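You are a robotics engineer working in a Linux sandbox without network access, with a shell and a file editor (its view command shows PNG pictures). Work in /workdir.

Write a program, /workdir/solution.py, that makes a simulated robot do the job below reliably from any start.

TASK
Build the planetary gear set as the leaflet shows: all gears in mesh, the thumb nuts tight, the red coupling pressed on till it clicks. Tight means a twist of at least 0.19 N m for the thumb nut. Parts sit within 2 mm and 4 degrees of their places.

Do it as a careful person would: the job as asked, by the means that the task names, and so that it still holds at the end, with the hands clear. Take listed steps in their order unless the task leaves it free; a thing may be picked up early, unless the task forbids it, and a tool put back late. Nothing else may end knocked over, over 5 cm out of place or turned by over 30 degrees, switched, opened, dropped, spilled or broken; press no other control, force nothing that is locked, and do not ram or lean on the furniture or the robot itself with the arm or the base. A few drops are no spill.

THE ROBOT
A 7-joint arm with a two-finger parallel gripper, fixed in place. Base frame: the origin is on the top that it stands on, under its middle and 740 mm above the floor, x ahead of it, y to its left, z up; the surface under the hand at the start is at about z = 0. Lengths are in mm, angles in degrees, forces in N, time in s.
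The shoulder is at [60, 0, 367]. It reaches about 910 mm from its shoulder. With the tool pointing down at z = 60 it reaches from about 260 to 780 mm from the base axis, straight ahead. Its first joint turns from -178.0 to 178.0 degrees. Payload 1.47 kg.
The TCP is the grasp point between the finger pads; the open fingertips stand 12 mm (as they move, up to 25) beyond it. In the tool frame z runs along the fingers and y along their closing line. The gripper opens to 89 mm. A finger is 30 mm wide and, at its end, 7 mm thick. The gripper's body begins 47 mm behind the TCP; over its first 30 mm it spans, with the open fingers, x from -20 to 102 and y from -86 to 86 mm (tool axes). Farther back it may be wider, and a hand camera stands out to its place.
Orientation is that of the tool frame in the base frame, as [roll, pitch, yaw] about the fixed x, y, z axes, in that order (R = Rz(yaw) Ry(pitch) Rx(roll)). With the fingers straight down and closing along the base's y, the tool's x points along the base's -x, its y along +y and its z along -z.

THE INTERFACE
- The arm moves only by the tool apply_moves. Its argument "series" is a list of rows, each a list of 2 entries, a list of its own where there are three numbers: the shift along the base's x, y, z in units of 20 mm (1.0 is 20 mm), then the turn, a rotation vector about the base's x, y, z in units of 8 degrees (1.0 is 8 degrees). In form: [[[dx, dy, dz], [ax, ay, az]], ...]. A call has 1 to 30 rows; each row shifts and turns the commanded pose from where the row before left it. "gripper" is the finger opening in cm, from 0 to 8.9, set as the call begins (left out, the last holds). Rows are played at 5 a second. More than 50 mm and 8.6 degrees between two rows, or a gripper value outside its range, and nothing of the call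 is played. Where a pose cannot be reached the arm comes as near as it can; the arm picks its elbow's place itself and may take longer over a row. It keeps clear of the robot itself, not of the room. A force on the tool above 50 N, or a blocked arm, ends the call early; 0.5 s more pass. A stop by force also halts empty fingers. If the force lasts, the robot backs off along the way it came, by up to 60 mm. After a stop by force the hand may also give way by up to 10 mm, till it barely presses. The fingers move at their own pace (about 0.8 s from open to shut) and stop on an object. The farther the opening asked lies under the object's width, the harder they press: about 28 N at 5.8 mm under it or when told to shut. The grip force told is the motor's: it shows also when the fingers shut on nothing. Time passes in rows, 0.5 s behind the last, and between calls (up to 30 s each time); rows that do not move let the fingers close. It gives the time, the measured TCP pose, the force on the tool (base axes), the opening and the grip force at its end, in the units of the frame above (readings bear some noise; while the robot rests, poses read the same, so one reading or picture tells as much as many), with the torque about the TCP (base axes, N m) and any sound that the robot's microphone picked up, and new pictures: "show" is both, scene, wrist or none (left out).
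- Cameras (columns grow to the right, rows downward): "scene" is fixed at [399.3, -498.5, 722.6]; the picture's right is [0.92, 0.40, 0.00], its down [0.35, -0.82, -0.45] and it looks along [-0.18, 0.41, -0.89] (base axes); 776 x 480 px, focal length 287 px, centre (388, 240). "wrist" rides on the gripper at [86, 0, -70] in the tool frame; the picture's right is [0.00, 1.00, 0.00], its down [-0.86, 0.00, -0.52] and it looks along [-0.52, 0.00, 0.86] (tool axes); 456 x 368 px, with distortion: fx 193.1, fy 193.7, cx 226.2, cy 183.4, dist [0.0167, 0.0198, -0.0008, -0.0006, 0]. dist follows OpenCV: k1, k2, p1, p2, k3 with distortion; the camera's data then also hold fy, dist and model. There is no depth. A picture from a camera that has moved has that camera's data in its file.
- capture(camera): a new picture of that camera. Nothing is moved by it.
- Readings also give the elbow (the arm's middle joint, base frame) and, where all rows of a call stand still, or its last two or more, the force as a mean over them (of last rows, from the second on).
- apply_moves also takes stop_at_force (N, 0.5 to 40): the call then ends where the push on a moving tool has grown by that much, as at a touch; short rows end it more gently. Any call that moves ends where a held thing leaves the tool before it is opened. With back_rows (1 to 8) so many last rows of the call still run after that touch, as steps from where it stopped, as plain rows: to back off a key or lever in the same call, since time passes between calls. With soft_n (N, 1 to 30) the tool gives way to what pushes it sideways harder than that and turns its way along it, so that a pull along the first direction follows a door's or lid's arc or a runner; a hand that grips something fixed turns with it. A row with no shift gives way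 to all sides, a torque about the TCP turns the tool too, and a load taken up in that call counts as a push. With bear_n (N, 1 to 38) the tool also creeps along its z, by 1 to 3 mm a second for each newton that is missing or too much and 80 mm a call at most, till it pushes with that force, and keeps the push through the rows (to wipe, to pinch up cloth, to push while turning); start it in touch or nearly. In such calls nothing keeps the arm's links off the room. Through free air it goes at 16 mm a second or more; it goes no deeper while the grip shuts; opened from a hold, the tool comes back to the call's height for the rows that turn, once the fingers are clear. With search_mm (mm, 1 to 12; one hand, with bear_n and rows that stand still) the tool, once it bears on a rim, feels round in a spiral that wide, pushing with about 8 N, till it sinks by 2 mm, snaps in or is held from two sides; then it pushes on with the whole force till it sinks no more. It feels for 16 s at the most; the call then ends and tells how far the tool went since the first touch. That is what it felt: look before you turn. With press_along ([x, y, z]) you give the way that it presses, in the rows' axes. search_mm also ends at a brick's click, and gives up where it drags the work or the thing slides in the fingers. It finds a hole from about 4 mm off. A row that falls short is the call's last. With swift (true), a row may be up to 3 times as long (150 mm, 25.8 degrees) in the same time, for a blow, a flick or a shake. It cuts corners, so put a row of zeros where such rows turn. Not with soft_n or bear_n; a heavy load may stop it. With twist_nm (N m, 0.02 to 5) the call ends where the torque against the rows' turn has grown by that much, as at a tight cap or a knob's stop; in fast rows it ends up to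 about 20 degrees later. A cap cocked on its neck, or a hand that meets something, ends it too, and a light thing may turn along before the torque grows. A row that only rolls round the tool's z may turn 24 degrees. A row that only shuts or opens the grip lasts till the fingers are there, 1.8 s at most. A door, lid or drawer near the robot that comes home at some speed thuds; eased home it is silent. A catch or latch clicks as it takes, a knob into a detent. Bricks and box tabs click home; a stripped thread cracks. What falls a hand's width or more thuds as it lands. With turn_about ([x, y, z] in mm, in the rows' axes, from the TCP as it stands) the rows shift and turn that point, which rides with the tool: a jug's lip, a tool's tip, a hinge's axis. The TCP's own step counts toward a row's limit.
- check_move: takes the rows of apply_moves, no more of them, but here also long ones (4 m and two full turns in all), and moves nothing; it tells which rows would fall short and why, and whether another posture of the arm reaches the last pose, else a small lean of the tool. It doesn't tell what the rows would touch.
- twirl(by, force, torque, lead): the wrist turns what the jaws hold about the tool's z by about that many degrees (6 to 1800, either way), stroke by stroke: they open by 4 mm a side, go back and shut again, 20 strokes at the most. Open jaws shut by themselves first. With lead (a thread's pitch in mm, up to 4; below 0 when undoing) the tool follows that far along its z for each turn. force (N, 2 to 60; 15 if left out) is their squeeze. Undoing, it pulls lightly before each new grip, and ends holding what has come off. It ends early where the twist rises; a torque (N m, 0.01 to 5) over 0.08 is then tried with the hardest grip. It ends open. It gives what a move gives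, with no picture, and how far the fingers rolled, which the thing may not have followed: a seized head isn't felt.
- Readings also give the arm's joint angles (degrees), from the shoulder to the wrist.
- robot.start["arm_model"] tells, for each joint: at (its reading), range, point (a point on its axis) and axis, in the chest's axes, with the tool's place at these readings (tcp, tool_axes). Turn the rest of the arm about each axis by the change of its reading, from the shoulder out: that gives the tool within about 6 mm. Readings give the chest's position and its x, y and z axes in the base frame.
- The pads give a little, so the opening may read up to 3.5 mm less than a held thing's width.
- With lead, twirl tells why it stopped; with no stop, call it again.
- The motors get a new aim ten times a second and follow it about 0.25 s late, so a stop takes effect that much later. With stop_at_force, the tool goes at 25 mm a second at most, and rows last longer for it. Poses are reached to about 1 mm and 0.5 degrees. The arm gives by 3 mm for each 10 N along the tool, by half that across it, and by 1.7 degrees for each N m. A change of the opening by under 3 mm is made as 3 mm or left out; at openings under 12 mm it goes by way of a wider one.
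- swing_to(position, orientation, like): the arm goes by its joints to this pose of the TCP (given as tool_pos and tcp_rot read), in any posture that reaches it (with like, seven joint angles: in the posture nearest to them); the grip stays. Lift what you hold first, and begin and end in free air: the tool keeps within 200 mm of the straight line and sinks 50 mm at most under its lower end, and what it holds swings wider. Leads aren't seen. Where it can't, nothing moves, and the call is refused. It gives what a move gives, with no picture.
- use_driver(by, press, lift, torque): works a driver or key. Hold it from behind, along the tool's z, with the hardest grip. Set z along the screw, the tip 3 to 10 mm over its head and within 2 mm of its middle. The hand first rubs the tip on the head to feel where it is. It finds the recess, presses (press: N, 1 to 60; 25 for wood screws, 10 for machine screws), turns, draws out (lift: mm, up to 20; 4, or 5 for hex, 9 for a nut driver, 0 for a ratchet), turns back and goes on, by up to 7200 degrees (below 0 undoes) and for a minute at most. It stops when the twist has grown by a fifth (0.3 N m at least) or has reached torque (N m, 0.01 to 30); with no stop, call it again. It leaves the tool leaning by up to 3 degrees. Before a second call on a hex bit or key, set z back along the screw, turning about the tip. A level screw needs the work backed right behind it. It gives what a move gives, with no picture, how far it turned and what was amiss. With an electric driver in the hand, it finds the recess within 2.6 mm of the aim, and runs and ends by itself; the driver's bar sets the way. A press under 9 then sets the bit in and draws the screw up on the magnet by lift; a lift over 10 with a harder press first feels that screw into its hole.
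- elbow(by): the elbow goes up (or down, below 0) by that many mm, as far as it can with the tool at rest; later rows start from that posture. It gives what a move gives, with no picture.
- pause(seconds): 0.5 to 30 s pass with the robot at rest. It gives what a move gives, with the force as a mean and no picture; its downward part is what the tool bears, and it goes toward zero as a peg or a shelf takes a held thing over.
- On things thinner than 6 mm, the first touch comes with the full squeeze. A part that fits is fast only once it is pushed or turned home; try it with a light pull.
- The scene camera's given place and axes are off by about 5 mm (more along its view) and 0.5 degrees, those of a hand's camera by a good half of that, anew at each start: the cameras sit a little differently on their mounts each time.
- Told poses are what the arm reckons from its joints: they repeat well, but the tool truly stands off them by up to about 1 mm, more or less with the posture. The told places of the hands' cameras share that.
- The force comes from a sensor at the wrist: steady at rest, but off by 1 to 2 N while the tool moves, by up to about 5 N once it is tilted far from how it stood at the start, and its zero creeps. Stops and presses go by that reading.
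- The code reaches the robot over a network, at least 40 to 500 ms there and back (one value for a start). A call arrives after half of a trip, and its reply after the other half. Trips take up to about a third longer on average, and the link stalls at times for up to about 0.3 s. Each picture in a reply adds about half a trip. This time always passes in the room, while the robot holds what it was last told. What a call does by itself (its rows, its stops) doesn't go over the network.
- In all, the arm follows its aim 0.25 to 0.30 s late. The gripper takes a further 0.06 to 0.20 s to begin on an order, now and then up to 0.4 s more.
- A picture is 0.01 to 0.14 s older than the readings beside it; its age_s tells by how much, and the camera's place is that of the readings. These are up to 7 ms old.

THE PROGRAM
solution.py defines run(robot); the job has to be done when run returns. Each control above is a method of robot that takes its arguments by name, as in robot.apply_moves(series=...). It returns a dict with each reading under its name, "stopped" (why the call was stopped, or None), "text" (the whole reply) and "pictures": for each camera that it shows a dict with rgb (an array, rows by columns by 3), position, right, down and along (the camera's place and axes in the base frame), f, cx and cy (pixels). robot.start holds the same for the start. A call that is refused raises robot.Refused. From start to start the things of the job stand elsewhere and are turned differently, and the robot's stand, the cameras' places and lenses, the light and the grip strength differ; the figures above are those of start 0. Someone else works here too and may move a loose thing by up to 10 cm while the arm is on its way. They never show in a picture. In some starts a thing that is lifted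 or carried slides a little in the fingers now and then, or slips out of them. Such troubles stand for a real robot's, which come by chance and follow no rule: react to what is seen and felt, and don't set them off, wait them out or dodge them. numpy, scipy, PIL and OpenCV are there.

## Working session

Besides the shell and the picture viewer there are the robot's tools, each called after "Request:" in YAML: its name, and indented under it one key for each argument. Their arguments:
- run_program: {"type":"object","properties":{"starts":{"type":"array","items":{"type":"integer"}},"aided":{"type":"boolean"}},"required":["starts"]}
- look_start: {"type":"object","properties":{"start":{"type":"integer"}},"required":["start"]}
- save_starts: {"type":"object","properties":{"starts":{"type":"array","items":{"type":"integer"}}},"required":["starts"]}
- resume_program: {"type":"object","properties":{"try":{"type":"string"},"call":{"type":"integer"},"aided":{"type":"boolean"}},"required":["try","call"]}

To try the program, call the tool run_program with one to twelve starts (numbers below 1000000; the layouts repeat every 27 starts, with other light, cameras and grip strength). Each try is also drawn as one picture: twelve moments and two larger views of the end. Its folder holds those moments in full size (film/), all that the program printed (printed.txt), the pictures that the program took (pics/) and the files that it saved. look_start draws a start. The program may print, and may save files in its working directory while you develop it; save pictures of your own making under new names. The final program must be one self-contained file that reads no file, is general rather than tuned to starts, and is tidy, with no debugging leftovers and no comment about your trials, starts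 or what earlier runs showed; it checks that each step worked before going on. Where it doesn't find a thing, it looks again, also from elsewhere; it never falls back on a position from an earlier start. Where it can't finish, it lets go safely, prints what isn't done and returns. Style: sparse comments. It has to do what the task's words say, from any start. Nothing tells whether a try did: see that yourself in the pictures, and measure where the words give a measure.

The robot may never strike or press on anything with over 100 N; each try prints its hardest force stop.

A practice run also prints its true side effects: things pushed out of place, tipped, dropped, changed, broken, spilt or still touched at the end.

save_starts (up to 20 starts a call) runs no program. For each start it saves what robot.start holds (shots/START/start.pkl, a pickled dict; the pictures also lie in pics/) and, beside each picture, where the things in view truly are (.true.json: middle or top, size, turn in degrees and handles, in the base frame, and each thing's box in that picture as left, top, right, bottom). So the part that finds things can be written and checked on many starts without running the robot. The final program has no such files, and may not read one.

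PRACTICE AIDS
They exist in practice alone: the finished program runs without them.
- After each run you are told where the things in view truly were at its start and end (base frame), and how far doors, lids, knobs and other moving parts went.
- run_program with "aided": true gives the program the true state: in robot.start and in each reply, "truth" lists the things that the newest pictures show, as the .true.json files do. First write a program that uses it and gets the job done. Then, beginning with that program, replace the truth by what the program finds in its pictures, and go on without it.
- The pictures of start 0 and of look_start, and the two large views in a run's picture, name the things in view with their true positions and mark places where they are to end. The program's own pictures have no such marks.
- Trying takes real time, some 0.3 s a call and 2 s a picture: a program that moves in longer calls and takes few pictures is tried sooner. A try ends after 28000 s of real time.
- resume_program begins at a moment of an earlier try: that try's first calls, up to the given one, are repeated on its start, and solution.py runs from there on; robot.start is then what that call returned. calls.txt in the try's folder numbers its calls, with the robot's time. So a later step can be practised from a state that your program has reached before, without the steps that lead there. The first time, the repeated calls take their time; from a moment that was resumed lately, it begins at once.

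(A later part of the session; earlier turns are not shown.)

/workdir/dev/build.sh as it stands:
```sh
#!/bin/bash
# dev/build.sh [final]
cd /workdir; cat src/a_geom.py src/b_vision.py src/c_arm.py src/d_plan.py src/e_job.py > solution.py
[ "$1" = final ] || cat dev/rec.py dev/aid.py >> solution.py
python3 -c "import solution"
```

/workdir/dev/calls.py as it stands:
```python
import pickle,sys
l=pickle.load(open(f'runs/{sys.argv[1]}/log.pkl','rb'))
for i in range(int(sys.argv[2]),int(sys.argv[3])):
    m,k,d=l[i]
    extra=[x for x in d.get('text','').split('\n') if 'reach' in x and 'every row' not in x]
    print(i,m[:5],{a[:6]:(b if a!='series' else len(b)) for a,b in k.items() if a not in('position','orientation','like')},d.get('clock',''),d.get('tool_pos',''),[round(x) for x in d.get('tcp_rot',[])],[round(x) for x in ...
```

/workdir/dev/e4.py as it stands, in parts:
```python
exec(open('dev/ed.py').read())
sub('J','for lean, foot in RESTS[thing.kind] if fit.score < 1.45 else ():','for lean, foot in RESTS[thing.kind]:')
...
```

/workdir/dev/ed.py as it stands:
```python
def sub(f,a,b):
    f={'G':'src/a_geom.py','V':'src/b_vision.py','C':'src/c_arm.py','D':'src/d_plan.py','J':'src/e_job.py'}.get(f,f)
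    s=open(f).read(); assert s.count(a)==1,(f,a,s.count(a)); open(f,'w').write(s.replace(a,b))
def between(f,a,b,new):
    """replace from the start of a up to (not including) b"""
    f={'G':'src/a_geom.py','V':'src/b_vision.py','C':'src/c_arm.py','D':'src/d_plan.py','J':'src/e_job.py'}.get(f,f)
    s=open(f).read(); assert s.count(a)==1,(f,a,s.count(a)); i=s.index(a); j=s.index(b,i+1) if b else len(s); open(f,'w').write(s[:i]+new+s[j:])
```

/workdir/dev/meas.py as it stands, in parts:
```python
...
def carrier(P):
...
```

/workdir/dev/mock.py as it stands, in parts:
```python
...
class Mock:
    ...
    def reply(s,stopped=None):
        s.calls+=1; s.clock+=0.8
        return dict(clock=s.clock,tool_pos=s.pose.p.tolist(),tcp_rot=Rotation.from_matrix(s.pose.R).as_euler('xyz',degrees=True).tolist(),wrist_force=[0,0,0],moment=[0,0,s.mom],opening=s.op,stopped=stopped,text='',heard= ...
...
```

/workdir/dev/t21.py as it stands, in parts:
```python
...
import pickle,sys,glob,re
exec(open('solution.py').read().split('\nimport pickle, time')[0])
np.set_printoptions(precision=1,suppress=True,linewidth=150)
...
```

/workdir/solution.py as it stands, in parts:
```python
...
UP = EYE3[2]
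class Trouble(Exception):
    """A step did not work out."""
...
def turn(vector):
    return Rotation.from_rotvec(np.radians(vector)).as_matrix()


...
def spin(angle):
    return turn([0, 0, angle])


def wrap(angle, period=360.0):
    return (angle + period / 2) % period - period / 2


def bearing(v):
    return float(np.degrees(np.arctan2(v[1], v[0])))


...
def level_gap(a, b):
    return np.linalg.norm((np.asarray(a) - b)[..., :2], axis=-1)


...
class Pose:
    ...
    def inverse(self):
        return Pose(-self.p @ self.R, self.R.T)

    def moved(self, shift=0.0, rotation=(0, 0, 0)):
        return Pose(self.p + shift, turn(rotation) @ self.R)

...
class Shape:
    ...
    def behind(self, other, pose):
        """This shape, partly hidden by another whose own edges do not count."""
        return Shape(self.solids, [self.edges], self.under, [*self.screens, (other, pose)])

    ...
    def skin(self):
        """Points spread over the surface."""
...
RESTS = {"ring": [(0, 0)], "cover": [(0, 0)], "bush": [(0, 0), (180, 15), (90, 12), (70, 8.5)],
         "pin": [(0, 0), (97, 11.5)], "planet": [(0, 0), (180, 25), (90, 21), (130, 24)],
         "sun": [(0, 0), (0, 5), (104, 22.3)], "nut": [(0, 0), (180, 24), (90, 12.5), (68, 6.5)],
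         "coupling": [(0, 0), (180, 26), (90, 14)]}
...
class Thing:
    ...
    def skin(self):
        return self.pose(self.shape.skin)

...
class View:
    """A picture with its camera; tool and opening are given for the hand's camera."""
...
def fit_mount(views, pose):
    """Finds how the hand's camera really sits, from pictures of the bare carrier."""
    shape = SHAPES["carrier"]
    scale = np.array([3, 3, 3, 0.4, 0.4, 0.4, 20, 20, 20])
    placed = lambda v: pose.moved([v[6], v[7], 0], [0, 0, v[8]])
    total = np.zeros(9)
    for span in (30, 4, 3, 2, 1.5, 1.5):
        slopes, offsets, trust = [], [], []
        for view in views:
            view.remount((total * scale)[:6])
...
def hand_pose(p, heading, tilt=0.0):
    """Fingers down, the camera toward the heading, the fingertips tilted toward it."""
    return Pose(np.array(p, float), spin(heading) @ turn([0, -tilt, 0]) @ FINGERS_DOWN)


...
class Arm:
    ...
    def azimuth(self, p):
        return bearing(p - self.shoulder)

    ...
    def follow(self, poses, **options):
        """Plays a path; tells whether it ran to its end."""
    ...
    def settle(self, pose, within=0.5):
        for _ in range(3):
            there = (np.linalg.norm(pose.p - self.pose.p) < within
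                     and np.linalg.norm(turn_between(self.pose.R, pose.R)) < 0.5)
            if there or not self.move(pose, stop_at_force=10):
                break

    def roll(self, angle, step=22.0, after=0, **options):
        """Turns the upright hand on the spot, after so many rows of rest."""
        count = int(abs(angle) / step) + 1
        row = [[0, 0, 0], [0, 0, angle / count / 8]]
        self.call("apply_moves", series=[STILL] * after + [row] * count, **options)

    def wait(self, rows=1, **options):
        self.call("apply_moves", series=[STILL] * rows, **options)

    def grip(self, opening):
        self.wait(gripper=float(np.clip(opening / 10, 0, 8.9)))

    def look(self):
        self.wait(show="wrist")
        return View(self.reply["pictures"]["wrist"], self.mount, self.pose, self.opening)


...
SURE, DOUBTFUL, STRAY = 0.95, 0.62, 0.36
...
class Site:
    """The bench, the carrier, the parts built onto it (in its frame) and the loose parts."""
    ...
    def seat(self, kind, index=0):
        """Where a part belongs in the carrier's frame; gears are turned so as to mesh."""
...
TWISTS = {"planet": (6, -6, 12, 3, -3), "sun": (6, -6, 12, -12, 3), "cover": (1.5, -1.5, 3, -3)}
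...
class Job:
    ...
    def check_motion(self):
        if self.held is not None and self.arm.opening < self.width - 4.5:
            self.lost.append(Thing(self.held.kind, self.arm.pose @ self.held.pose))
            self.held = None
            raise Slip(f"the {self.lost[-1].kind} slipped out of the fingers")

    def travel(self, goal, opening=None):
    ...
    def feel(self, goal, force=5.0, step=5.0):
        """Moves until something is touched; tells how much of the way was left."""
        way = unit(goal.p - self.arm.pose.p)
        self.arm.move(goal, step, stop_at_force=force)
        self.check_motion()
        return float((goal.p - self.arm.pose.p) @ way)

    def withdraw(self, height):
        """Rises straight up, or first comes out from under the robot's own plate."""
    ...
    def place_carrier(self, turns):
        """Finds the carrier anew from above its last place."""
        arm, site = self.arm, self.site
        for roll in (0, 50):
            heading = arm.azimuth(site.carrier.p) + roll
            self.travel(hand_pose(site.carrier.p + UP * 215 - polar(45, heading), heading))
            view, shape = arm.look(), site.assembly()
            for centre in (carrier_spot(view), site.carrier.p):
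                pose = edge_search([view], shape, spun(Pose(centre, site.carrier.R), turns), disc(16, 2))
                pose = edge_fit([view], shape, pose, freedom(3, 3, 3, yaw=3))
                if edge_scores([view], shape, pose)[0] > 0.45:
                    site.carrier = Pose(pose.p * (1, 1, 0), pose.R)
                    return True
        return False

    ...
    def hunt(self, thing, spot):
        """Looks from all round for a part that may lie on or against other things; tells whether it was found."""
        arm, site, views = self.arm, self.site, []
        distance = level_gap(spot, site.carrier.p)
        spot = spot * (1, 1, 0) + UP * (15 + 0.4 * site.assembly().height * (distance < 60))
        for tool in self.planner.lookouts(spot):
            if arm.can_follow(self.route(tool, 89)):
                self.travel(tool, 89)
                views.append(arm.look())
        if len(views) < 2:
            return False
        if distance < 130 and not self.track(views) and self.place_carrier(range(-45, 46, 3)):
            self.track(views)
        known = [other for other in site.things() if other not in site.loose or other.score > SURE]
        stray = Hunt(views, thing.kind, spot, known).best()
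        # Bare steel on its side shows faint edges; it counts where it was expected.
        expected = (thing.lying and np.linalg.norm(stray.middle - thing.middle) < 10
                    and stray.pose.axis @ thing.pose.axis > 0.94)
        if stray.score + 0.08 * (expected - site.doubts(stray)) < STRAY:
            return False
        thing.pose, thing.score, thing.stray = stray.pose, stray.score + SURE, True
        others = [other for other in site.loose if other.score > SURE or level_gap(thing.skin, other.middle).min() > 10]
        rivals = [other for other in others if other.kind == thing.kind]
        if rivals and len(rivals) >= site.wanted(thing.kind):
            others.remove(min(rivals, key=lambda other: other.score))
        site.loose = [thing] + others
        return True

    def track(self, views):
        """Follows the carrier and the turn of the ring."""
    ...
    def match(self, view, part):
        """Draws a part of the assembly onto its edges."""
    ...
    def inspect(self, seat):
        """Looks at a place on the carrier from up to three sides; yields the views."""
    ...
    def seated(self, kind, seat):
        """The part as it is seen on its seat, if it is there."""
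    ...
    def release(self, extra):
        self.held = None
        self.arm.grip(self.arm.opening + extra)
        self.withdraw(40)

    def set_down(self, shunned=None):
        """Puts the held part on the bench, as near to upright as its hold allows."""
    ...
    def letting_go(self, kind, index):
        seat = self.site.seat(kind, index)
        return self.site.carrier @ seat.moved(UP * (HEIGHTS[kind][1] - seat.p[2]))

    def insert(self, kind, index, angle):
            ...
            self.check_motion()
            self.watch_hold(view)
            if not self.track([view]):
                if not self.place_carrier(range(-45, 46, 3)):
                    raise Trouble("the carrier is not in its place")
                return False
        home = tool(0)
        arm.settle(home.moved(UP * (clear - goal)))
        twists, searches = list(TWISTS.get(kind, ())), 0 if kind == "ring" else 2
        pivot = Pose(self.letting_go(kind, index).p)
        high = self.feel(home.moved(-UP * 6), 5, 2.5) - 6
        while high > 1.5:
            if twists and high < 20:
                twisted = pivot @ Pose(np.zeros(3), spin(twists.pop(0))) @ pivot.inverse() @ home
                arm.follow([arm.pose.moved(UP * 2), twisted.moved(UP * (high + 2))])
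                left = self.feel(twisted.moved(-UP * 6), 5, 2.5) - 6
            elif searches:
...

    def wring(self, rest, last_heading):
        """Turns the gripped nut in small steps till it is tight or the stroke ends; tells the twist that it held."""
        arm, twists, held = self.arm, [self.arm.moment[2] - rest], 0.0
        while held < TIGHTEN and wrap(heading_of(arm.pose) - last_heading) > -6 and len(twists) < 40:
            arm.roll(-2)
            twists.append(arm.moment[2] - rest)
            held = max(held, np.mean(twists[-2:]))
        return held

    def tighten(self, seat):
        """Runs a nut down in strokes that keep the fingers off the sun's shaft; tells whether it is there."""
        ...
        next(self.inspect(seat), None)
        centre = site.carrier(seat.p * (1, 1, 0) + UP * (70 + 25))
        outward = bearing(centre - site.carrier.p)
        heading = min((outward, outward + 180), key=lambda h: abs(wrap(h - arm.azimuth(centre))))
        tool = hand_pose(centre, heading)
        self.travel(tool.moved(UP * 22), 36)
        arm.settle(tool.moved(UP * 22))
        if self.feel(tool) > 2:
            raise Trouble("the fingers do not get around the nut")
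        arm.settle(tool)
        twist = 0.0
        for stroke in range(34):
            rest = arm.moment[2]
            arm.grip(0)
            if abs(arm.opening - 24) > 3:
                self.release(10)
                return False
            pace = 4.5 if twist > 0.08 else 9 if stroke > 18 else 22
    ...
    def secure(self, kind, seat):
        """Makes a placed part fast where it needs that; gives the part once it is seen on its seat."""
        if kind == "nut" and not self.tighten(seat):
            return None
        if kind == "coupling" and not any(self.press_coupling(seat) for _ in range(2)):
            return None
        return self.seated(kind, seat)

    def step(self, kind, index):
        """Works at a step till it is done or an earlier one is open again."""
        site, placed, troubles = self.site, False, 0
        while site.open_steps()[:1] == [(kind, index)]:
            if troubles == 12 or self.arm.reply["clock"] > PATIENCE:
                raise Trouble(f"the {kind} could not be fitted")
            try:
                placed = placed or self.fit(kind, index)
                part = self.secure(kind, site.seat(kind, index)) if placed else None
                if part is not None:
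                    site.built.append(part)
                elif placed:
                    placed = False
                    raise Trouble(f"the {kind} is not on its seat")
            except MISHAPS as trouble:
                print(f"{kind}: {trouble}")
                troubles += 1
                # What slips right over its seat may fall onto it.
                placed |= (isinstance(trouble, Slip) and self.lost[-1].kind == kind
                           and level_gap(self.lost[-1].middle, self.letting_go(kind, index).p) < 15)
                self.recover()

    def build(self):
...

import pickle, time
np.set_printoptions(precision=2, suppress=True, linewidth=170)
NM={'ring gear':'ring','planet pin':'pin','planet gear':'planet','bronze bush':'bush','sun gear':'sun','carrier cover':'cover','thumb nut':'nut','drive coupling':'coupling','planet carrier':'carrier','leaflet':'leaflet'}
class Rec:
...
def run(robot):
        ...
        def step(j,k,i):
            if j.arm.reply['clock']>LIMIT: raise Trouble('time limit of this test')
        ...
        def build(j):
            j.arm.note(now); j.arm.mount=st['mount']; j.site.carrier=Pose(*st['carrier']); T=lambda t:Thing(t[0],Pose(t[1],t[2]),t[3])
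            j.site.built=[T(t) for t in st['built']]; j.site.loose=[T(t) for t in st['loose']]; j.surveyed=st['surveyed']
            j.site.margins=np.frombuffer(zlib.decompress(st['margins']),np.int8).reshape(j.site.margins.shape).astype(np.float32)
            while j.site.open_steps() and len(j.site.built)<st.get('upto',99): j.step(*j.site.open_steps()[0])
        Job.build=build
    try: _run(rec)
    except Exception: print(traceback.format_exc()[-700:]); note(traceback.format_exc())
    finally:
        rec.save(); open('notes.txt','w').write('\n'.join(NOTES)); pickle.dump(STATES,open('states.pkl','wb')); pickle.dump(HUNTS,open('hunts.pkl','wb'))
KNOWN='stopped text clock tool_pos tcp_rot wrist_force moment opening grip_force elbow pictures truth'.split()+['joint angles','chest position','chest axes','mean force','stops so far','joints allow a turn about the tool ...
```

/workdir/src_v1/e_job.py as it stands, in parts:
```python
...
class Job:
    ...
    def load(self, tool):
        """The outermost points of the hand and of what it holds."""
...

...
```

```bash
cd /workdir; cat > dev/t24.py <<'EOF'
"""side force after a search and the drift on withdrawing"""
import pickle,glob,re,numpy as np
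np.set_printoptions(precision=1,suppress=True,linewidth=150)
for f in sorted(glob.glob('runs/02[2-9]_start*/log.pkl')):
    l=pickle.load(open(f,'rb')); N=open(f.replace('log.pkl','notes.txt')).read().split('\n')
    for n in N:
        if 'INSERT' in n:
            i=int(n.split()[0]); s=[j for j in range(i-4,i+1) if 'bear_n' in l[j][1]]
            P=lambda j:np.array(l[j][2]['tool_pos']); F=lambda j:np.array(l[j][2]['wrist_force'])
            d=(P(i+2)-P(i))[:2]
            if s or np.linalg.norm(d)>2: print(f.split('/')[1][4:],i,*n.split()[3:6],len(s),'stop' if s and l[s[-1]][2]['stopped'] else '-','F',F(i),'open',F(i+1),'drift',d)
EOF
python3 dev/t24.py
```

```text
start101 108 pin 1 True 1 - F [ 2.9 -3.1  4.3] open [0.5 0.  0. ] drift [-3.5  1.5]
start101 640 coupling 0 True 1 - F [4.3 0.8 4.3] open [ 0.4 -0.1  0.5] drift [-3.8 -0.7]
start103 114 pin 0 True 1 - F [ 1.2 -1.5  4.2] open [ 0.2  0.  -0.2] drift [-3.2  0.9]
start103 136 pin 1 True 1 - F [2.3 1.2 3.7] open [ 0.5 -0.1 -0.4] drift [-3.2  0. ]
start103 720 coupling 0 True 1 - F [ -0.3 -11.3   5.1] open [ 0.5 -0.4 -0.3] drift [-1.2  8.7]
start105 94 pin 0 True 1 stop F [-0.3 -0.4  0.5] open [ 0.1 -0.1  0.3] drift [0.  0.4]
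start105 116 pin 1 True 1 stop F [ 0.2 -0.3  0.2] open [ 0.2  0.1 -0.2] drift [-0.7  0.4]
start105 207 planet 2 True 1 stop F [0.3 0.2 0.9] open [ 0.4 -0.3  0.6] drift [-0.1 -0.7]
start105 402 nut 1 True 1 stop F [ 0.9 -0.1  0.4] open [ 0.7 -0.1  0.4] drift [0.  0.5]
start105 637 coupling 0 True 1 - F [-7.6  0.6  6. ] open [ 0.7 -0.5 -0.5] drift [4.5 2.3]
start106 691 nut 2 True 1 stop F [-0.6 -0.2  0.1] open [-0.8 -0.3 -0.1] drift [-0.2  0.2]
start106 814 coupling 0 True 1 - F [ 1.  -3.3  3.2] open [-0.4 -0.1 -0.3] drift [-3.4  3. ]
start110 90 pin 0 True 1 - F [-7.  -3.6  4.4] open [ 0.  -0.4 -0.2] drift [3.2 2.7]
start110 114 pin 1 True 1 - F [ 1.7 -3.   4.3] open [ 0.  -0.5  0. ] drift [-1.9  1.6]
start110 158 planet 0 True 1 - F [ 1.1 -1.9  3.9] open [0.1 0.1 0.3] drift [-3.5  1.9]
start110 305 nut 0 True 1 stop F [-0.2 -0.6  0.2] open [ 0.2 -0.6 -0.1] drift [-0.5  0.4]
start110 518 nut 2 True 1 - F [9.2 2.  3.8] open [ 0.2 -0.2  0. ] drift [-7.5 -1.5]
start110 657 coupling 0 True 1 stop F [-0.1 -0.6  0.3] open [ 0.3 -0.4 -0.2] drift [-0.7  0.2]
start112 149 pin 0 True 2 - F [ 1.5 -1.5  1.8] open [-0.8 -0.9  0.7] drift [-1.3  0.3]
start112 176 pin 1 True 1 stop F [0.8 0.1 0. ] open [ 0.6  0.1 -0.2] drift [-0.5 -0.1]
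start112 298 sun 0 True 1 stop F [ 0.3  0.4 -0.5] open [ 0.4  0.5 -1.1] drift [0. 0.]
start112 338 nut 0 True 1 - F [ 4.9 -2.   1.7] open [ 0.5  0.6 -1.1] drift [-4.7  1.9]
start112 691 coupling 0 True 1 - F [2.5 6.2 2.6] open [-0.6  0.8 -0.3] drift [-3.8 -3.3]
start116 119 pin 1 True 1 - F [ 1.4 -3.6  2.1] open [-0.4  0.   0.2] drift [-2.3  2.3]
start116 584 nut 2 True 1 stop F [0.  1.1 0.7] open [-0.4  1.3  0.6] drift [-0.3 -0.2]
start116 692 coupling 0 True 1 - F [1.2 0.9 4. ] open [-0.8  1.7  0.7] drift [-3.2  0.4]
start117 95 bush 0 True 1 - F [ 1.3 -2.4  2.8] open [ 0.2  0.2 -0.1] drift [-1.3  3. ]
start117 162 pin 2 True 1 stop F [0.1 0.3 0.6] open [0.5 0.2 0.1] drift [0.  0.5]
start117 285 nut 0 True 1 stop F [-0.1 -0.3 -0.1] open [ 0.  -0.5 -0.2] drift [-0.4  0.1]
start117 614 coupling 0 True 1 stop F [ 0.5  0.2 -0.1] open [ 0.4  0.  -0.6] drift [ 0.1 -0.3]
start118 113 pin 0 True 1 - F [0.2 4.2 3.1] open [-0.1 -0.4  0.5] drift [-1.4 -4.2]
start118 189 pin 2 True 1 - F [ 5.1 -2.3  2.9] open [ 0.9 -0.3 -0.3] drift [-5.7  0.7]
start118 354 nut 0 True 1 - F [-1.7 12.5  2.4] open [ 0.3 -0.5  0.1] drift [  2.2 -10.7]
start121 210 pin 2 True 1 - F [4.9 4.9 3.4] open [-0.1 -0.5 -0.4] drift [-5.2 -4.4]
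start121 685 coupling 0 True 1 - F [ 0.4 -1.4 -0.1] open [ 0.3 -0.7 -0.6] drift [0.6 0.2]
start122 104 pin 1 True 1 - F [ 5.5 -7.8  4.5] open [-0.3 -0.5  0.3] drift [-6.1  4.5]
start122 317 nut 0 True 1 stop F [ 0.1 -0.2  1.1] open [-0.1 -0.3  0.8] drift [-0.4  0.3]
start122 705 coupling 0 True 1 - F [ 3.2 -1.   2.7] open [ 0.4 -1.1  1.3] drift [-2.3 -0.4]
start124 65 bush 0 True 1 - F [ 1.5 -0.6  3.4] open [ 0.2  0.  -0.2] drift [-2.6  0. ]
start124 87 pin 0 True 1 stop F [0.3 0.2 0. ] open [ 0.2 -0.1 -0.3] drift [0.1 0.3]
start124 632 coupling 0 True 1 - F [2.6 0.5 4.2] open [-0.1 -0.1 -0.1] drift [-2.8 -0.2]
```

```bash
cd /workdir; cat > dev/t25.py <<'EOF'
"""match score of a nut standing loose on its stud"""
import pickle,sys,glob,re
exec(open('solution.py').read().split('\nimport pickle, time')[0])
P=lambda d:Pose(np.array(d['tool_pos']),Rotation.from_euler('xyz',d['tcp_rot'],degrees=True).as_matrix())
def V(d,mount):
    p=d['pictures']['wrist']; return View(dict(p,rgb=cv2.imdecode(p['rgb'],1)),mount,P(d),d['opening'])
good=[];absent=[]
for f in sorted(glob.glob('runs/02[02]_start*/notes.txt')):
    N=open(f).read().split('\n'); l=pickle.load(open(f.replace('notes.txt','log.pkl'),'rb')); S=pickle.load(open(f.replace('notes.txt','states.pkl'),'rb'))
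    for a,b in zip(N,N[1:]):
        if 'INSERT nut' in a and 'True' in a:
            i,k=int(a.split()[0]),int(a.split()[4]); c=[j for j in range(i,i+12) if l[j][2].get('pictures')][0]
            st=[s for s in S if s['call']<=i][-1]; j=Job.__new__(Job); j.held=None; j.site=Site(Pose(*st['carrier'])); j.site.built=[Thing(t[0],Pose(t[1],t[2])) for t in st['built']]
            v=V(l[c][2],st['mount']); ok=j.track([v]); seat=j.site.seat('nut',k)
            sc=[round(j.match(v,Thing('nut',seat.moved(UP*z))).score,2) for z in (6.5,3,0)]
            good.append((max(sc),sc,f.split('/')[1][4:],c,ok))
            if k<2: absent.append(max(round(j.match(v,Thing('nut',j.site.seat('nut',2).moved(UP*z))).score,2) for z in (6.5,3,0)))
for g in sorted(good)[:10]: print(g)
print(len(good),sorted(absent)[-6:])
EOF
python3 dev/t25.py
```

```text
(0.24, [0.2, 0.23, 0.24], 'start118', 358, True)
(0.65, [0.65, 0.65, 0.25], 'start105', 521, True)
(0.66, [0.66, 0.3, 0.28], 'start110', 522, True)
(0.67, [0.67, 0.64, 0.24], 'start78', 521, True)
(0.67, [0.67, 0.65, 0.31], 'start116', 349, True)
(0.68, [0.68, 0.67, 0.28], 'start112', 451, True)
(0.69, [0.69, 0.63, 0.24], 'start68', 575, True)
(0.69, [0.69, 0.66, 0.26], 'start67', 407, True)
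(0.69, [0.69, 0.67, 0.29], 'start64', 936, True)
(0.69, [0.69, 0.68, 0.3], 'start55', 285, True)
64 [0.2, 0.22, 0.23, 0.27, 0.29, 0.31]
```

```bash
cd /workdir; for s in 124 103 122 112 121 116 117 106; do echo "== $s"; grep -n "RECOVER\|HUNT\|NUDGE\|TAKEOFF" runs/022_start$s/notes.txt | cut -c1-170; done; grep -h "STOP" runs/022*/notes.txt | awk '{print}' | cut -c1-150 | grep -v "twist\|torque" | awk -F'[][]' '{split($4,a," "); m=sqrt(a[1]^2+a[2]^2+a[3]^2); if (m>25 || $5 ~ /[a-z]/) print}' | head -20
```

```text
== 124
162:227 t385 RECOVER <run_path>.Trouble: the fingers missed the cover
== 103
197:303 t539 RECOVER <run_path>.Slip: the cover slipped out of the fingers
205:326 t578 HUNT cover 5 0.73 [636.57 -67.71  27.61] err[-1.4  0.3 -0.4] lean 25.9/26 dyaw -1.1
206:326 t578 RECOVER <run_path>.Trouble: the cover is not on its seat
209:359 t647 HUNT cover 5 0.75 [636.42 -67.12  27.78] err[-1.6  0.9 -0.2] lean 26.1/26 dyaw -1.2
== 122
182:260 t510 RECOVER <run_path>.Trouble: the arm did not get through: out of reach
215:413 t794 RECOVER <run_path>.Trouble: the nut is not where it was seen
== 112
8:30 t82 RECOVER <run_path>.Trouble: the ring is not where it was seen
== 121
69:120 t221 RECOVER <run_path>.Slip: the pin slipped out of the fingers
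193:313 t563 RECOVER <run_path>.Slip: the cover slipped out of the fingers
== 116
131:203 t364 HUNT planet 5 0.52 [182.41  25.01  10.78] err[ 0.4  0.  -1.2] lean 1.0/0 dyaw 0.1
133:208 t389 RECOVER <run_path>.Trouble: the fingers missed the planet
139:247 t0 HUNT planet 3 0.51 [182.3   24.72  10.14] err[ 0.3 -0.3 -1.9] lean 0.6/0 dyaw -0.4
== 117
8:30 t82 RECOVER <run_path>.Trouble: the ring is not where it was seen
== 106
42:78 t154 RECOVER <run_path>.Slip: the pin slipped out of the fingers
176:277 t472 RECOVER <run_path>.Trouble: the cover is not where it was seen
183:308 t528 RECOVER <run_path>.Slip: the cover slipped out of the fingers
252:593 t1022 RECOVER <run_path>.Slip: the nut slipped out of the fingers
257:634 t1091 HUNT nut 5 0.56 [628.78  37.72  10.57] err[-0.2 -0.3 -0.4] lean 72.0/70
303 t539   STOP [542.  -26.1 125.5] [ 0.5  0.1 -0.2] stopped in row 9: the held thing left the tool; the commanded pose is now the measured one
742 t1336   STOP [540.3 -28.6 151.3] [ 0.5 -0.5 -0.4] stopped in row 3: the held thing left the tool; the commanded pose is now the measured one
656 t1175   STOP [ 384.  -358.   134.2] [ 0.6 -0.3 -0.2] stopped in row 4: the held thing left the tool; the commanded pose is now the measured one
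78 t154   STOP [477.5 108.3 143.4] [-0.6  0.4  0.5] stopped in row 7: the held thing left the tool; the commanded pose is now the measured one
593 t1022   STOP [488.4   0.3 116.2] [-0.8 -0.3 -0.2] stopped in row 12: the held thing left the tool; the commanded pose is now the measured on
833 t1435   STOP [502.2 125.9 133.8] [-0.4 -0.5 -0.3] stopped in row 4: the held thing left the tool; the commanded pose is now the measured one
680 t1246   STOP [518.3 -42.3 150.7] [-0.1 -0.4 -0.4] stopped in row 4: the held thing left the tool; the commanded pose is now the measured one
713 t1305   STOP [487.1  37.5 127.8] [-0.6  1.3  0.7] stopped in row 4: the held thing left the tool; the commanded pose is now the measured one
633 t1122   STOP [ 291.3 -435.2  150.9] [ 0.6  0.  -0.6] stopped in row 4: the held thing left the tool; the commanded pose is now the measured one
147 t258   STOP [722.6 408.2 108.6] [ 0.1 -0.4  0.4] stopped in row 4: the held thing left the tool; the commanded pose is now the measured one
120 t221   STOP [499.4 222.8 102.9] [-0.4 -0.5 -0.3] stopped in row 4: the held thing left the tool; the commanded pose is now the measured one
313 t563   STOP [229.7 197.4  84.7] [-0.3 -0.9 -1.1] stopped in row 1: the held thing left the tool; the commanded pose is now the measured one
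708 t1286   STOP [471.3  95.4 150.6] [ 0.5 -0.8 -1.3] stopped in row 3: the held thing left the tool; the commanded pose is now the measured one
721 t1352   STOP [456.  -24.2 126.9] [-0.1 -1.1  0.9] stopped in row 3: the held thing left the tool; the commanded pose is now the measured one
645 t1056   STOP [510.8  95.1 125.2] [0.  0.5 2.4] stopped in row 1: the held thing left the tool; the commanded pose is now the measured one
656 t1067   STOP [508.1  94.1 140.2] [ 0.1  0.3 -0.3] stopped in row 3: the held thing left the tool; the commanded pose is now the measured one
```

```bash
cd /workdir; sed -n '/fit coupling/,$p' runs/022_start124/notes.txt | cut -c1-200; python3 dev/calls.py 022_start124 634 660 | cut -c1-140; echo; sed -n '126,146p' runs/022_start116/notes.txt | cut -c1-220; echo; sed -n '176,186p;208,218p' runs/022_start122/notes.txt | cut -c1-220;  sed -n '156,166p' runs/022_start124/notes.txt | cut -c1-220
```

```text
615 t1000 ==== fit coupling 0
618 t1006  feel left 0.21 side [0.9  0.01] F [ 0.2  0.2 -0.2] False
619 t1006 sight coupling 1.58 edge 0.75 moved [-0.37 -0.1   0.  ] err[-1.1  0.1 -0.2] lean 0.0/0
622 t1010  feel left -0.39 side [ 0.17 -0.99] F [0.4 0.5 0.4] False
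623 t1011 GRASP coupling [684.93  -4.91   0.  ] tilt 0.0 cost -6.54 op 28.0 gf 27.7 off [-0.23 -1.19 -0.77] q [-10.  56.  12.  85. -16.  40.  -0.]
626 t1016 hold coupling 0.75 [ 0.44 -0.46 29.23] err[-0.6  0.  -0.7] lean 0.4/1
626 t1016 track True [510.65  94.31   0.19] 89.72
630 t1021  feel left 12.07 side [ 0.48 -0.08] F [-0.8  0.1  2.1] True
631 t1038   call apply_moves {'bear_n': 8, 'search_mm': 4, 'press_along': [0, 0, -1]} [510.6  94.1 102.3] | None | ['the tool went since the first touch: [-0.2, 0.4, -4.9]']
632 t1039 INSERT coupling 0 True foot [ 0.16 -0.28 73.09] q [ -7.  23.  18. 131. -16.  27.  13.]
636 t1044 track True [510.41  94.43   0.55] 89.49
642 t1051  feel left 9.67 side [-0.11  0.47] F [0.1 0.3 0.1] True
645 t1056   STOP [510.8  95.1 125.2] [0.  0.5 2.4] stopped in row 1: the held thing left the tool; the commanded pose is now the measured one
650 t1062   STOP [512.   94.5 124.7] [-3.2 -1.6 12.7] 
651 t1063   STOP [511.9  94.5 124.5] [-3.1 -1.6 14.3] 
652 t1064   STOP [512.3  94.4 124.1] [-3.5 -1.7 15.9] 
653 t1065   STOP [512.5  94.1 123.7] [-5.  -0.9 17.9] 
654 t1065   STOP [512.4  94.2 123.7] [-3.7 -1.4 18. ] 
655 t1066   STOP [512.1  94.  119.7] [-1.9 -0.2 13.3] 
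655 t1066   HEARD snap
656 t1067   STOP [508.1  94.1 140.2] [ 0.1  0.3 -0.3] stopped in row 3: the held thing left the tool; the commanded pose is now the measured one
657 t1069 PRESSED True snap
659 t1071 track True [510.43  94.39   0.5 ] 89.5
659 t1071  match coupling 0.68 err[-1.6 -0.6 -0.5] lean 0.0/1
634 apply {'series': 4} 1041.4 [507.3, 93.8, 140.1] [180, 0, 11] [-9, 17, 20, 132, -12, 32, 10]    
635 apply {'series': 3, 'grippe': 7.0} 1043.0 [501.0, 92.1, 148.6] [180, -5, 12] [-10, 13, 21, 137, -11, 26, 8]    
636 apply {'series': 1, 'show': 'wrist'} 1043.7 [501.1, 92.1, 148.5] [180, -5, 12] [-10, 13, 21, 137, -11, 26, 8]    
637 apply {'series': 3, 'grippe': 0.45} 1045.6 [510.2, 94.0, 141.0] [-180, 0, 12] [-9, 18, 21, 131, -11, 33, 8]    
638 apply {'series': 1, 'stop_a': 10} 1046.3 [510.1, 94.0, 141.1] [-180, 0, 12] [-9, 18, 21, 131, -11, 33, 8]    
639 apply {'series': 1, 'stop_a': 10} 1047.1 [510.9, 94.8, 139.9] [180, 0, 12] [-9, 18, 20, 130, -11, 34, 8]    
640 apply {'series': 1, 'stop_a': 10} 1047.9 [510.4, 94.7, 140.1] [180, 0, 12] [-9, 18, 20, 130, -11, 34, 8]    
641 apply {'series': 3} 1049.0 [510.4, 94.7, 140.1] [180, 0, 12] [-9, 18, 20, 130, -11, 34, 8]    
642 apply {'series': 10, 'stop_a': 4} 1051.2 [510.3, 94.9, 125.1] [180, 0, 12] [-8, 20, 20, 130, -13, 32, 9] stopped in row 8: the force on 
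643 apply {'series': 1} 1052.5 [509.9, 94.7, 125.1] [180, 0, 12] [-8, 20, 20, 131, -13, 31, 9]    
644 apply {'series': 1} 1053.3 [510.1, 94.7, 125.0] [180, 0, 12] [-8, 20, 19, 130, -13, 31, 9]    
645 apply {'series': 1} 1055.7 [510.8, 95.1, 125.2] [180, 0, 12] [-8, 20, 19, 131, -13, 31, 10] stopped in row 1: the held thing left the to
646 apply {'series': 1} 1057.0 [512.0, 95.4, 125.5] [180, 0, 12] [-8, 20, 19, 130, -13, 31, 10]    
647 apply {'series': 1} 1058.3 [511.8, 95.6, 125.4] [180, 0, 12] [-8, 20, 19, 131, -13, 31, 10]    
648 apply {'series': 1} 1060.3 [511.9, 94.7, 124.9] [180, 0, 12] [-8, 20, 19, 130, -13, 31, 10]    
649 apply {'series': 1} 1061.6 [511.9, 94.5, 124.8] [180, 0, 11] [-8, 20, 19, 131, -13, 31, 10]    
650 apply {'series': 1} 1062.3 [512.0, 94.5, 124.7] [180, 0, 11] [-8, 20, 19, 130, -13, 31, 10]    
651 apply {'series': 1} 1063.1 [511.9, 94.5, 124.5] [180, 0, 11] [-8, 20, 19, 131, -13, 31, 10]    
652 apply {'series': 1} 1063.9 [512.3, 94.4, 124.1] [180, 0, 11] [-8, 20, 19, 131, -13, 31, 10]    
653 apply {'series': 1} 1064.7 [512.5, 94.1, 123.7] [180, 0, 12] [-8, 20, 19, 130, -13, 31, 10]    
654 apply {'series': 1} 1065.4 [512.4, 94.2, 123.7] [180, 0, 12] [-8, 20, 19, 131, -13, 30, 10]    
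655 apply {'series': 1} 1066.2 [512.1, 94.0, 119.7] [180, -1, 12] [-8, 21, 18, 131, -14, 30, 10]  snap  
656 apply {'series': 3} 1067.3 [508.1, 94.1, 140.2] [180, -1, 12] [-8, 17, 20, 132, -11, 32, 9] stopped in row 3: the held thing left the to
657 apply {'series': 1, 'stop_a': 12} 1068.7 [512.3, 94.3, 159.9] [180, -1, 12] [-9, 15, 21, 130, -10, 36, 7]    
658 apply {'series': 3, 'grippe': 7.0} 1070.4 [500.5, 91.3, 149.1] [180, -5, 12] [-10, 13, 20, 137, -10, 26, 7]    
659 apply {'series': 1, 'show': 'wrist'} 1071.2 [500.7, 91.5, 149.3] [180, -5, 12] [-10, 13, 20, 137, -10, 26, 7]    

184 t330 track True [491.12  32.9    0.18] -161.63
184 t330  match planet 0.59 err[ 0.5 -0.9  0.5] lean 0.0/0 dyaw 0.4
184 t330 ==== fit planet 2
187 t337  feel left 0.46 side [-0.   -0.55] F [-0.6  0.6  0.3] False
188 t338 sight planet 1.09 edge 0.38 moved [-0.23  0.93  0.  ] err[1.6 0.9 0.3] lean 0.0/0 dyaw -1.2
203 t364 HUNT planet 5 0.52 [182.41  25.01  10.78] err[ 0.4  0.  -1.2] lean 1.0/0 dyaw 0.1
207 t387  feel left -0.3 side [-0.76  0.88] F [-0.4  0.8  0.5] False
208 t389 RECOVER <run_path>.Trouble: the fingers missed the planet
210 t392 ==== fit planet 2
212 t396   call swing_to {} [478.5  32.  329.6] | None | []
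232 t427 survey 7 cover 1.60 [484. 199.   0.] 0; nut 1.58 [267.  49.   0.] 0; nut 1.56 [210. 178.   0.] 0; nut 1.54 [364. -68.   0.] 0; coupling 1.47 [643. 189.   0.] 0; sun 1.24 [ 449. -103.    0.] 0; planet 1.06 [194. 
235 t450  feel left -0.37 side [ 0.28 -0.05] F [-0.6  1.   0.3] False
236 t451 sight planet 0.27 edge 0.27 moved [ 4.46 -0.83  0.  ] err[16.9  2.5  0.7] lean 180.0/0 dyaw 7.5
247 t0 HUNT planet 3 0.51 [182.3   24.72  10.14] err[ 0.3 -0.3 -1.9] lean 0.6/0 dyaw -0.4
251 t487  feel left 1.14 side [0.75 1.13] F [-0.3  1.7  1.6] False
252 t489 GRASP planet [182.3   24.85  -2.16] tilt 34.81 cost 83.35 op 21.4 gf 27.7 off [1.35 1.03 0.93] q [ 100.  -75. -112.  156.  -76.   89.   49.]
253 t490  feel left 0.6 side [-1.3  0.1] F [-0.4  0.9 -1.4] False
256 t497   call swing_to {} [478.9  32.5 329.7] | None | []
257 t498 hold planet 0.44 [20.32  0.45 40.4 ] err[ 1.3 -0.7 -0.5] lean 37.7/35 dyaw 3.4
263 t504  feel left -0.31 side [-0.61  0.39] F [-0.7  0.7 -0.9] False
264 t505 hold planet 0.38 [20.28  0.59 40.42] err[ 0.3 -0.7 -0.9] lean 0.2/3 dyaw -1.9

249 t476 ==== fit nut 0
252 t489  feel left -0.01 side [-0.08  0.94] F [-0.4  0.7  0.5] False
253 t490 sight nut 1.48 edge 0.66 moved [ 0.91 -0.47  0.  ] err[-0.7  0.3 -0.3] lean 0.0/4
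256 t500  feel left -0.19 side [ 0.13 -0.6 ] F [0.  0.4 0.8] False
257 t502 GRASP nut [ 224.3  -171.68    0.  ] tilt 0.0 cost 27.47 op 23.0 gf 28.1 off [-0.07 -0.2  -0.19] q [-61.  22.  31. 167.  61. -13.  -6.]
260 t510  feel left 68.32 side [-52.45 -42.84] F [ 0.  -0.1  0.1] False
260 t510 RECOVER <run_path>.Trouble: the arm did not get through: out of reach
264 t516   call elbow {'by': 150} [479.3 -25.3 329.5] | None | ['out of reach, approached as far as the arm can: row 1']
266 t517   call elbow {'by': 150} [479.3 -25.7 329.1] | None | ['out of reach, approached as far as the arm can: row 1']
267 t518 hold nut 0.61 [11.94 -0.23 33.57] err[-2.  -0.2 -0.6] lean 1.5/4
275 t526  feel left 1.27 side [-0.41 -0.63] F [-0.3 -0.2 -0.2] False
405 t777 wring 0.29 rest -0.02 -0.09 [(-21.8, 0.1), (-23.8, 0.09), (-25.8, 0.1), (-27.5, 0.16), (-29.8, 0.16), (-31.6, 0.2), (-33.5, 0.26), (-35.5, 0.28)] F [ 0.3 -0.5  1.2]
407 t781 TIGHTENED True
409 t784 track True [458.98 -24.16   0.18] -84.14
409 t784  match nut 0.81 err[ 0.1 -0.3 -0.1] lean 0.0/0
409 t784 ==== fit nut 1
412 t793  feel left 0.15 side [0.36 0.25] F [-0.3 -0.5  1.1] False
413 t794 sight nut 0.04 edge 0.04 moved [-5.08 -1.95  0.  ] err[ 81.4 -37.1  -0.3] lean 0.0/0
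413 t794 RECOVER <run_path>.Trouble: the nut is not where it was seen
415 t797 ==== fit nut 1
435 t831 survey 3 nut 1.59 [210.  61.   0.] 0; nut 1.56 [179. -15.   0.] 0; coupling 1.46 [827. -76.   0.] 0
437 t841   call swing_to {} [479.6 -24.9 330. ] | None | []
219 t372 track True [510.84  94.84   0.25] 89.31
219 t372  match sun 0.58 err[-0.2  0.8  0.7] lean 0.0/0 dyaw 0.5
219 t372 ==== fit cover 0
222 t379  feel left -0.49 side [1.03 0.2 ] F [0.6 0.1 0.1] False
223 t380 sight cover 1.58 edge 0.71 moved [-1.06 -0.68 -0.  ] err[-1.5 -0.4 -0.2] lean 0.0/0 dyaw 0.1
226 t383  feel left 0.05 side [0.49 0.73] F [ 0.4 -0.1  0.1] False
227 t385 RECOVER <run_path>.Trouble: the fingers missed the cover
229 t388 ==== fit cover 0
249 t417 survey 5 cover 1.59 [888. -82.   0.] 0; nut 1.58 [628.  37.   0.] 0; nut 1.53 [387.  48.   0.] 0; coupling 1.51 [685.  -5.   0.] 0; nut 1.49 [438. -95.   0.] 0
252 t430  feel left -0.64 side [0.57 0.92] F [0.3 0.  0. ] False
253 t431 sight cover 1.53 edge 0.69 moved [-0.8  -0.94  0.  ] err[-1.2 -0.5 -0.2] lean 0.0/0 dyaw 0.3
```

```bash
cd /workdir; python3 - <<'EOF'
import pickle,numpy as np
l=pickle.load(open('runs/022_start116/log.pkl','rb'))
for i in (205,206,207,208,209,251,252): d=l[i][2]; print(i,l[i][1].get('gripper'),d.get('opening'),d.get('tool_pos'),d.get('tcp_rot'),d.get('wrist_force'),d.get('grip_force'))
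l=pickle.load(open('runs/022_start124/log.pkl','rb'))
for i in (225,226,227): d=l[i][2]; print(i,l[i][1].get('gripper'),d.get('opening'),d.get('tool_pos'),d.get('tcp_rot'),d.get('wrist_force'),d.get('grip_force'))
EOF
```

```text
205 3.6 35.9 [229.4, 33.5, 117.1] [-179.5, 31.3, 11.7] [-0.9, 0.6, 0.2] 0.1
206 3.6 35.9 [229.8, 33.2, 117.2] [-179.9, 30.7, 11.5] [-0.4, 0.7, 0.4] 0.1
207 None 35.9 [184.7, 26.3, 42.1] [-179.4, 31.0, 11.9] [-0.4, 0.8, 0.5] 0.0
208 0.0 25.4 [185.4, 26.1, 43.2] [-179.3, 31.0, 11.9] [0.9, -0.8, 8.0] 27.8
209 3.1399999999999997 31.2 [185.0, 26.0, 43.4] [-179.3, 31.0, 11.8] [-0.4, 0.8, 0.3] 0.2
251 None 28.9 [188.1, 27.5, 42.9] [-179.5, 34.9, 21.4] [-0.3, 1.7, 1.6] 0.0
252 0.0 21.4 [188.7, 27.4, 43.2] [-179.5, 34.9, 21.5] [0.8, 0.1, 4.1] 27.7
225 4.4 44.0 [853.7, -18.4, 64.5] [179.7, -35.2, -1.1] [0.3, 0.0, 0.1] 0.1
226 None 44.0 [876.0, -17.6, 35.3] [179.8, -35.2, -1.2] [0.4, -0.1, 0.1] 0.1
227 0.0 0.0 [875.8, -18.5, 35.0] [-179.9, -35.1, -1.3] [0.5, -0.1, 0.0] 22.1
```

```bash
cd /workdir; cat > /tmp/e2.py <<'EOF'
exec(open('dev/ed.py').read())
between('J','        twists, searches = list(','    def wring','''        twists, pushes = list(TWISTS.get(kind, ())), [] if kind == "ring" else [False, True, True]
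        pivot = Pose(self.letting_go(kind, index).p)
        high = self.feel(home.moved(-UP * 6), 5, 2.5) - 6
        while high > 1.5:
            if twists and high < 20:
                twisted = pivot @ Pose(np.zeros(3), spin(twists.pop(0))) @ pivot.inverse() @ home
                arm.follow([arm.pose.moved(UP * 2), twisted.moved(UP * (high + 2))])
                high = self.feel(twisted.moved(-UP * 6), 5, 2.5) - 6
            elif pushes:
                searching = pushes.pop(0)
                if searching:
                    arm.wait(3, bear_n=8, search_mm=4, press_along=[0, 0, -1])
                    self.check_motion()
                # A touch also ends the sideways pull that a search leaves behind.
                self.feel(arm.pose.moved(UP * (home.p[2] - 6 - arm.pose.p[2])), 2 if searching else 6, 1.5)
                high = arm.pose.p[2] - home.p[2]
            else:
                break
        return -4.5 < high < caught - goal

''')
sub('J','''        arm, site = self.arm, self.site
        next(self.inspect(seat), None)
        centre =''','''        arm, site = self.arm, self.site
        if not any(self.match(view, Thing("nut", seat.moved(UP * height))).score > 0.42
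                   for view in self.inspect(seat) for height in (6.5, 3, 0)):
            return False
        centre =''')
sub('J','''            raise Trouble("the fingers do not get around the nut")
''','''            self.withdraw(40)
            return False
''')
between('J','        if kind == "nut" and not self.tighten(seat):','    def step(','''        fasten = {"nut": self.tighten, "coupling": self.press_coupling}.get(kind)
        if fasten is None or fasten(seat) or fasten(seat):
            return self.seated(kind, seat)
        self.lost.append(Thing(kind, self.site.carrier @ seat))
        return None

''')
sub('J','''        thing.pose, thing.score, thing.stray = stray.pose, stray.score + SURE, True
''','''        thing.pose = stray.pose.moved(UP * max(-stray.skin[:, 2].min(), 0))
        thing.score, thing.stray = stray.score + SURE, True
''')
EOF
python3 /tmp/e2.py; dev/build.sh; python3 dev/lint.py; awk 'length>120{print FILENAME": "FNR": "$0}' src/*.py; python3 - <<'EOF'
exec(open('solution.py').read().split('\nimport pickle, time')[0])
for k,rs in RESTS.items():
    print(k,[(l,round(Thing(k,Pose(UP*f,turn([0,l,0]))).skin[:,2].min(),1)) for l,f in rs])
EOF
```

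```text
long lines 5
src/b_vision.py: 384: HUNT_ROUNDS = [(4000, 2.5, 2.5), (2000, 2.5, 2), (1000, 2, 1.6), (600, 1.6, 1.3), (300, 1.3, 1), (150, 1, 0.7), (100, 1, 0)]
src/d_plan.py: 416:         return tool.moved((spot - part.middle) * (1, 1, 0) - UP * min(part.skin[:, 2].min(), hand_bottom(tool.R, width)))
src/d_plan.py: 421:         spots = np.vstack([polar(radius, arm.azimuth(centre) + np.arange(-45, 46, 3.0)) for radius in range(310, 660, 20)])
src/d_plan.py: 446:                     again = self.grasps(Thing(held.kind, tool @ held.pose).settled(), count=1, bound=min(best - cost, 250))
src/e_job.py: 247:             tool = hand_pose(spot + UP * max(site.assembly().height + 45, seat.p[2] + 80) - polar(10, heading), heading, 5)
ring [(0, np.float64(0.0))]
cover [(0, np.float64(0.0))]
bush [(0, np.float64(0.6)), (180, np.float64(0.6)), (90, np.float64(0.0)), (70, np.float64(-0.2))]
pin [(0, np.float64(0.0)), (97, np.float64(-0.4))]
planet [(0, np.float64(0.0)), (180, np.float64(0.4)), (90, np.float64(1.2)), (130, np.float64(-0.2))]
sun [(0, np.float64(0.4)), (0, np.float64(5.4)), (104, np.float64(0.1))]
nut [(0, np.float64(0.4)), (180, np.float64(0.6)), (90, np.float64(0.1)), (68, np.float64(-0.1))]
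coupling [(0, np.float64(0.5)), (180, np.float64(0.5)), (90, np.float64(0.0))]
```

```bash
cd /workdir; ls dev; cat dev/resume* dev/state* 2>/dev/null | head -30; cat dev/inject.py; grep -h "wring" runs/022_start101/notes.txt | cut -c1-420; grep -n "fit coupling" runs/022_start101/notes.txt
```

```text
P10.pkl
a.png
aid.py
b.png
base.py
brief.py
build.sh
calls.py
cam.py
drop.py
drops.pkl
dump.py
e1.py
e2.py
e3.py
e4.py
ed.py
h0.txt
he_007_start0.pkl
he_008_start10.pkl
head.py
inject.py
kin0.py
leaf0.py
leaf1.py
leaf2.py
leaf3.py
lint.py
lying.pkl
m0.png
m1.txt
m12.png
m18.png
m2.txt
m24.png
m6.png
meas.py
mesh.py
mock.py
mock2.py
mont.py
moved.py
moves.py
off.py
p0.png
p16.png
p24.png
p8.png
phys.py
plan.py
rec.py
replay.py
rests.py
ringh.py
ringt.py
sect.py
slips.py
slips2.py
surv.py
sv.py
t1.py
t10.py
t11.py
t12.py
t13.py
t14.py
t15.py
t16.py
t17.py
t18.py
t19.py
t2.py
t20.py
t21.py
t22.py
t23.py
t24.py
t25.py
t3.py
t4.py
t5.py
t6.py
t7.py
t8.py
t9.py

DROPS.update({(503.0, -112.0): 0, (434.0, 80.0): 1, (502.0, -48.0): 2, (448.0, -60.0): 2, (295.0, -440.0): 4, (476.0, 94.0): 5, (504.0, -133.0): 5, (541.0, -5.0): 7, (481.0, 55.0): 8, (500.0, 35.0): 8, (499.0, 79.0): 9, (528.0, 178.0): 10}); LIMIT=1150
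383 t649 wring 0.24 rest 0.0 -0.04 [(-19.5, 0.13), (-21.2, 0.2), (-23.3, 0.22), (-25.4, 0.23), (-27.1, 0.23), (-29.0, 0.24)] F [ 1.  -0.4  0.7]
388 t656 wring 0.31 rest 0.0 -0.14 [(69.1, 0.27), (66.8, 0.34)] F [0.8 0.4 0.2]
495 t833 wring 0.28 rest 0.0 -0.08 [(-3.2, 0.17), (-5.0, 0.15), (-7.2, 0.2), (-9.3, 0.15), (-11.0, 0.22), (-13.0, 0.24), (-15.1, 0.32)] F [1.  0.1 0.7]
605 t1030 wring 0.2 rest 0.01 -0.04 [(43.2, 0.08), (41.1, 0.1), (39.2, 0.11), (37.3, 0.12), (35.3, 0.19), (33.5, 0.18), (31.3, 0.17), (29.4, 0.26)] F [ 0.6 -0.2  0.6]
619 t1044 wring 0.28 rest 0.02 -0.11 [(135.1, 0.09), (132.9, 0.07), (130.9, 0.01), (128.6, 0.0), (126.7, -0.02), (124.9, 0.06), (123.3, 0.21), (121.3, 0.24), (119.3, 0.25), (117.2, 0.31), (115.4, 0.3)] F [0.5 0.2 0.9]
249:623 t1052 ==== fit coupling 0
```

```bash
cd /workdir; cat > dev/resume.py <<'EOF'
"""dev/resume.py RUN CALL [extra.py]: builds solution.py that goes on from the state saved at that call"""
import sys,pickle,base64,os
os.system('dev/build.sh')
st=[s for s in pickle.load(open(f'runs/{sys.argv[1]}/states.pkl','rb')) if s['call']==int(sys.argv[2])][0]
open('solution.py','a').write(f"\nSTATE={base64.b64encode(pickle.dumps(st))!r}\n"+(open(sys.argv[3]).read() if len(sys.argv)>3 else ''))
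EOF
cat > /tmp/x.py <<'EOF'
def step(j,k,i):
    arm,site=j.arm,j.site
    for n in range(3):
        seat=site.seat('nut',n); next(j.inspect(seat))
        centre=site.carrier(seat.p*(1,1,0)+UP*95)
        yaw=lambda:min((t for t in arm.reply['truth'] if t['name']=='thumb nut'),key=lambda t:level_gap(np.array(t['centre']),centre))['yaw']
        outward=bearing(centre-site.carrier.p); heading=min((outward,outward+180),key=lambda h:abs(wrap(h-arm.azimuth(centre))))
        tool=hand_pose(centre,heading+20); j.travel(tool.moved(UP*22),36); arm.settle(tool.moved(UP*22)); j.feel(tool); arm.settle(tool)
        arm.look(); rest=arm.moment[2]; y0=yaw(); arm.grip(0); out=[]
        for _ in range(14):
            arm.roll(-1.5); arm.look(); out.append((round(arm.moment[2]-rest,2),round(wrap(yaw()-y0),1)))
            if out[-1][0]>0.36: break
        print(n,*[f'{a}/{b}' for a,b in out]); j.release(7)
    raise Trouble('test over')
Job.step=step
EOF
python3 dev/resume.py 022_start101 623 /tmp/x.py; sed -n '620,626p' runs/022_start101/calls.txt | cut -c1-150; python3 dev/calls.py 022_start101 621 625 | cut -c1-150
```

```text
620 1044.9 s apply_moves
621 1046.3 s apply_moves
622 1050.9 s apply_moves
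623 1051.7 s apply_moves
624 1053.1 s check_move
625 1055.9 s apply_moves
626 1057.8 s apply_moves
621 apply {'series': 4} 1046.3 [492.1, 77.0, 133.8] [-180, 0, 115] [-16, 16, 26, 135, -14, 31, -95]    
622 apply {'series': 16, 'grippe': 7.0} 1050.9 [484.1, 59.5, 134.7] [-180, -5, 8] [-1, 11, 8, 142, -4, 22, 3]    
623 apply {'series': 1, 'show': 'wrist'} 1051.7 [484.4, 59.6, 134.8] [-180, -5, 8] [-1, 11, 8, 142, -4, 22, 3]    
624 check {'series': 9}   [] []    
```

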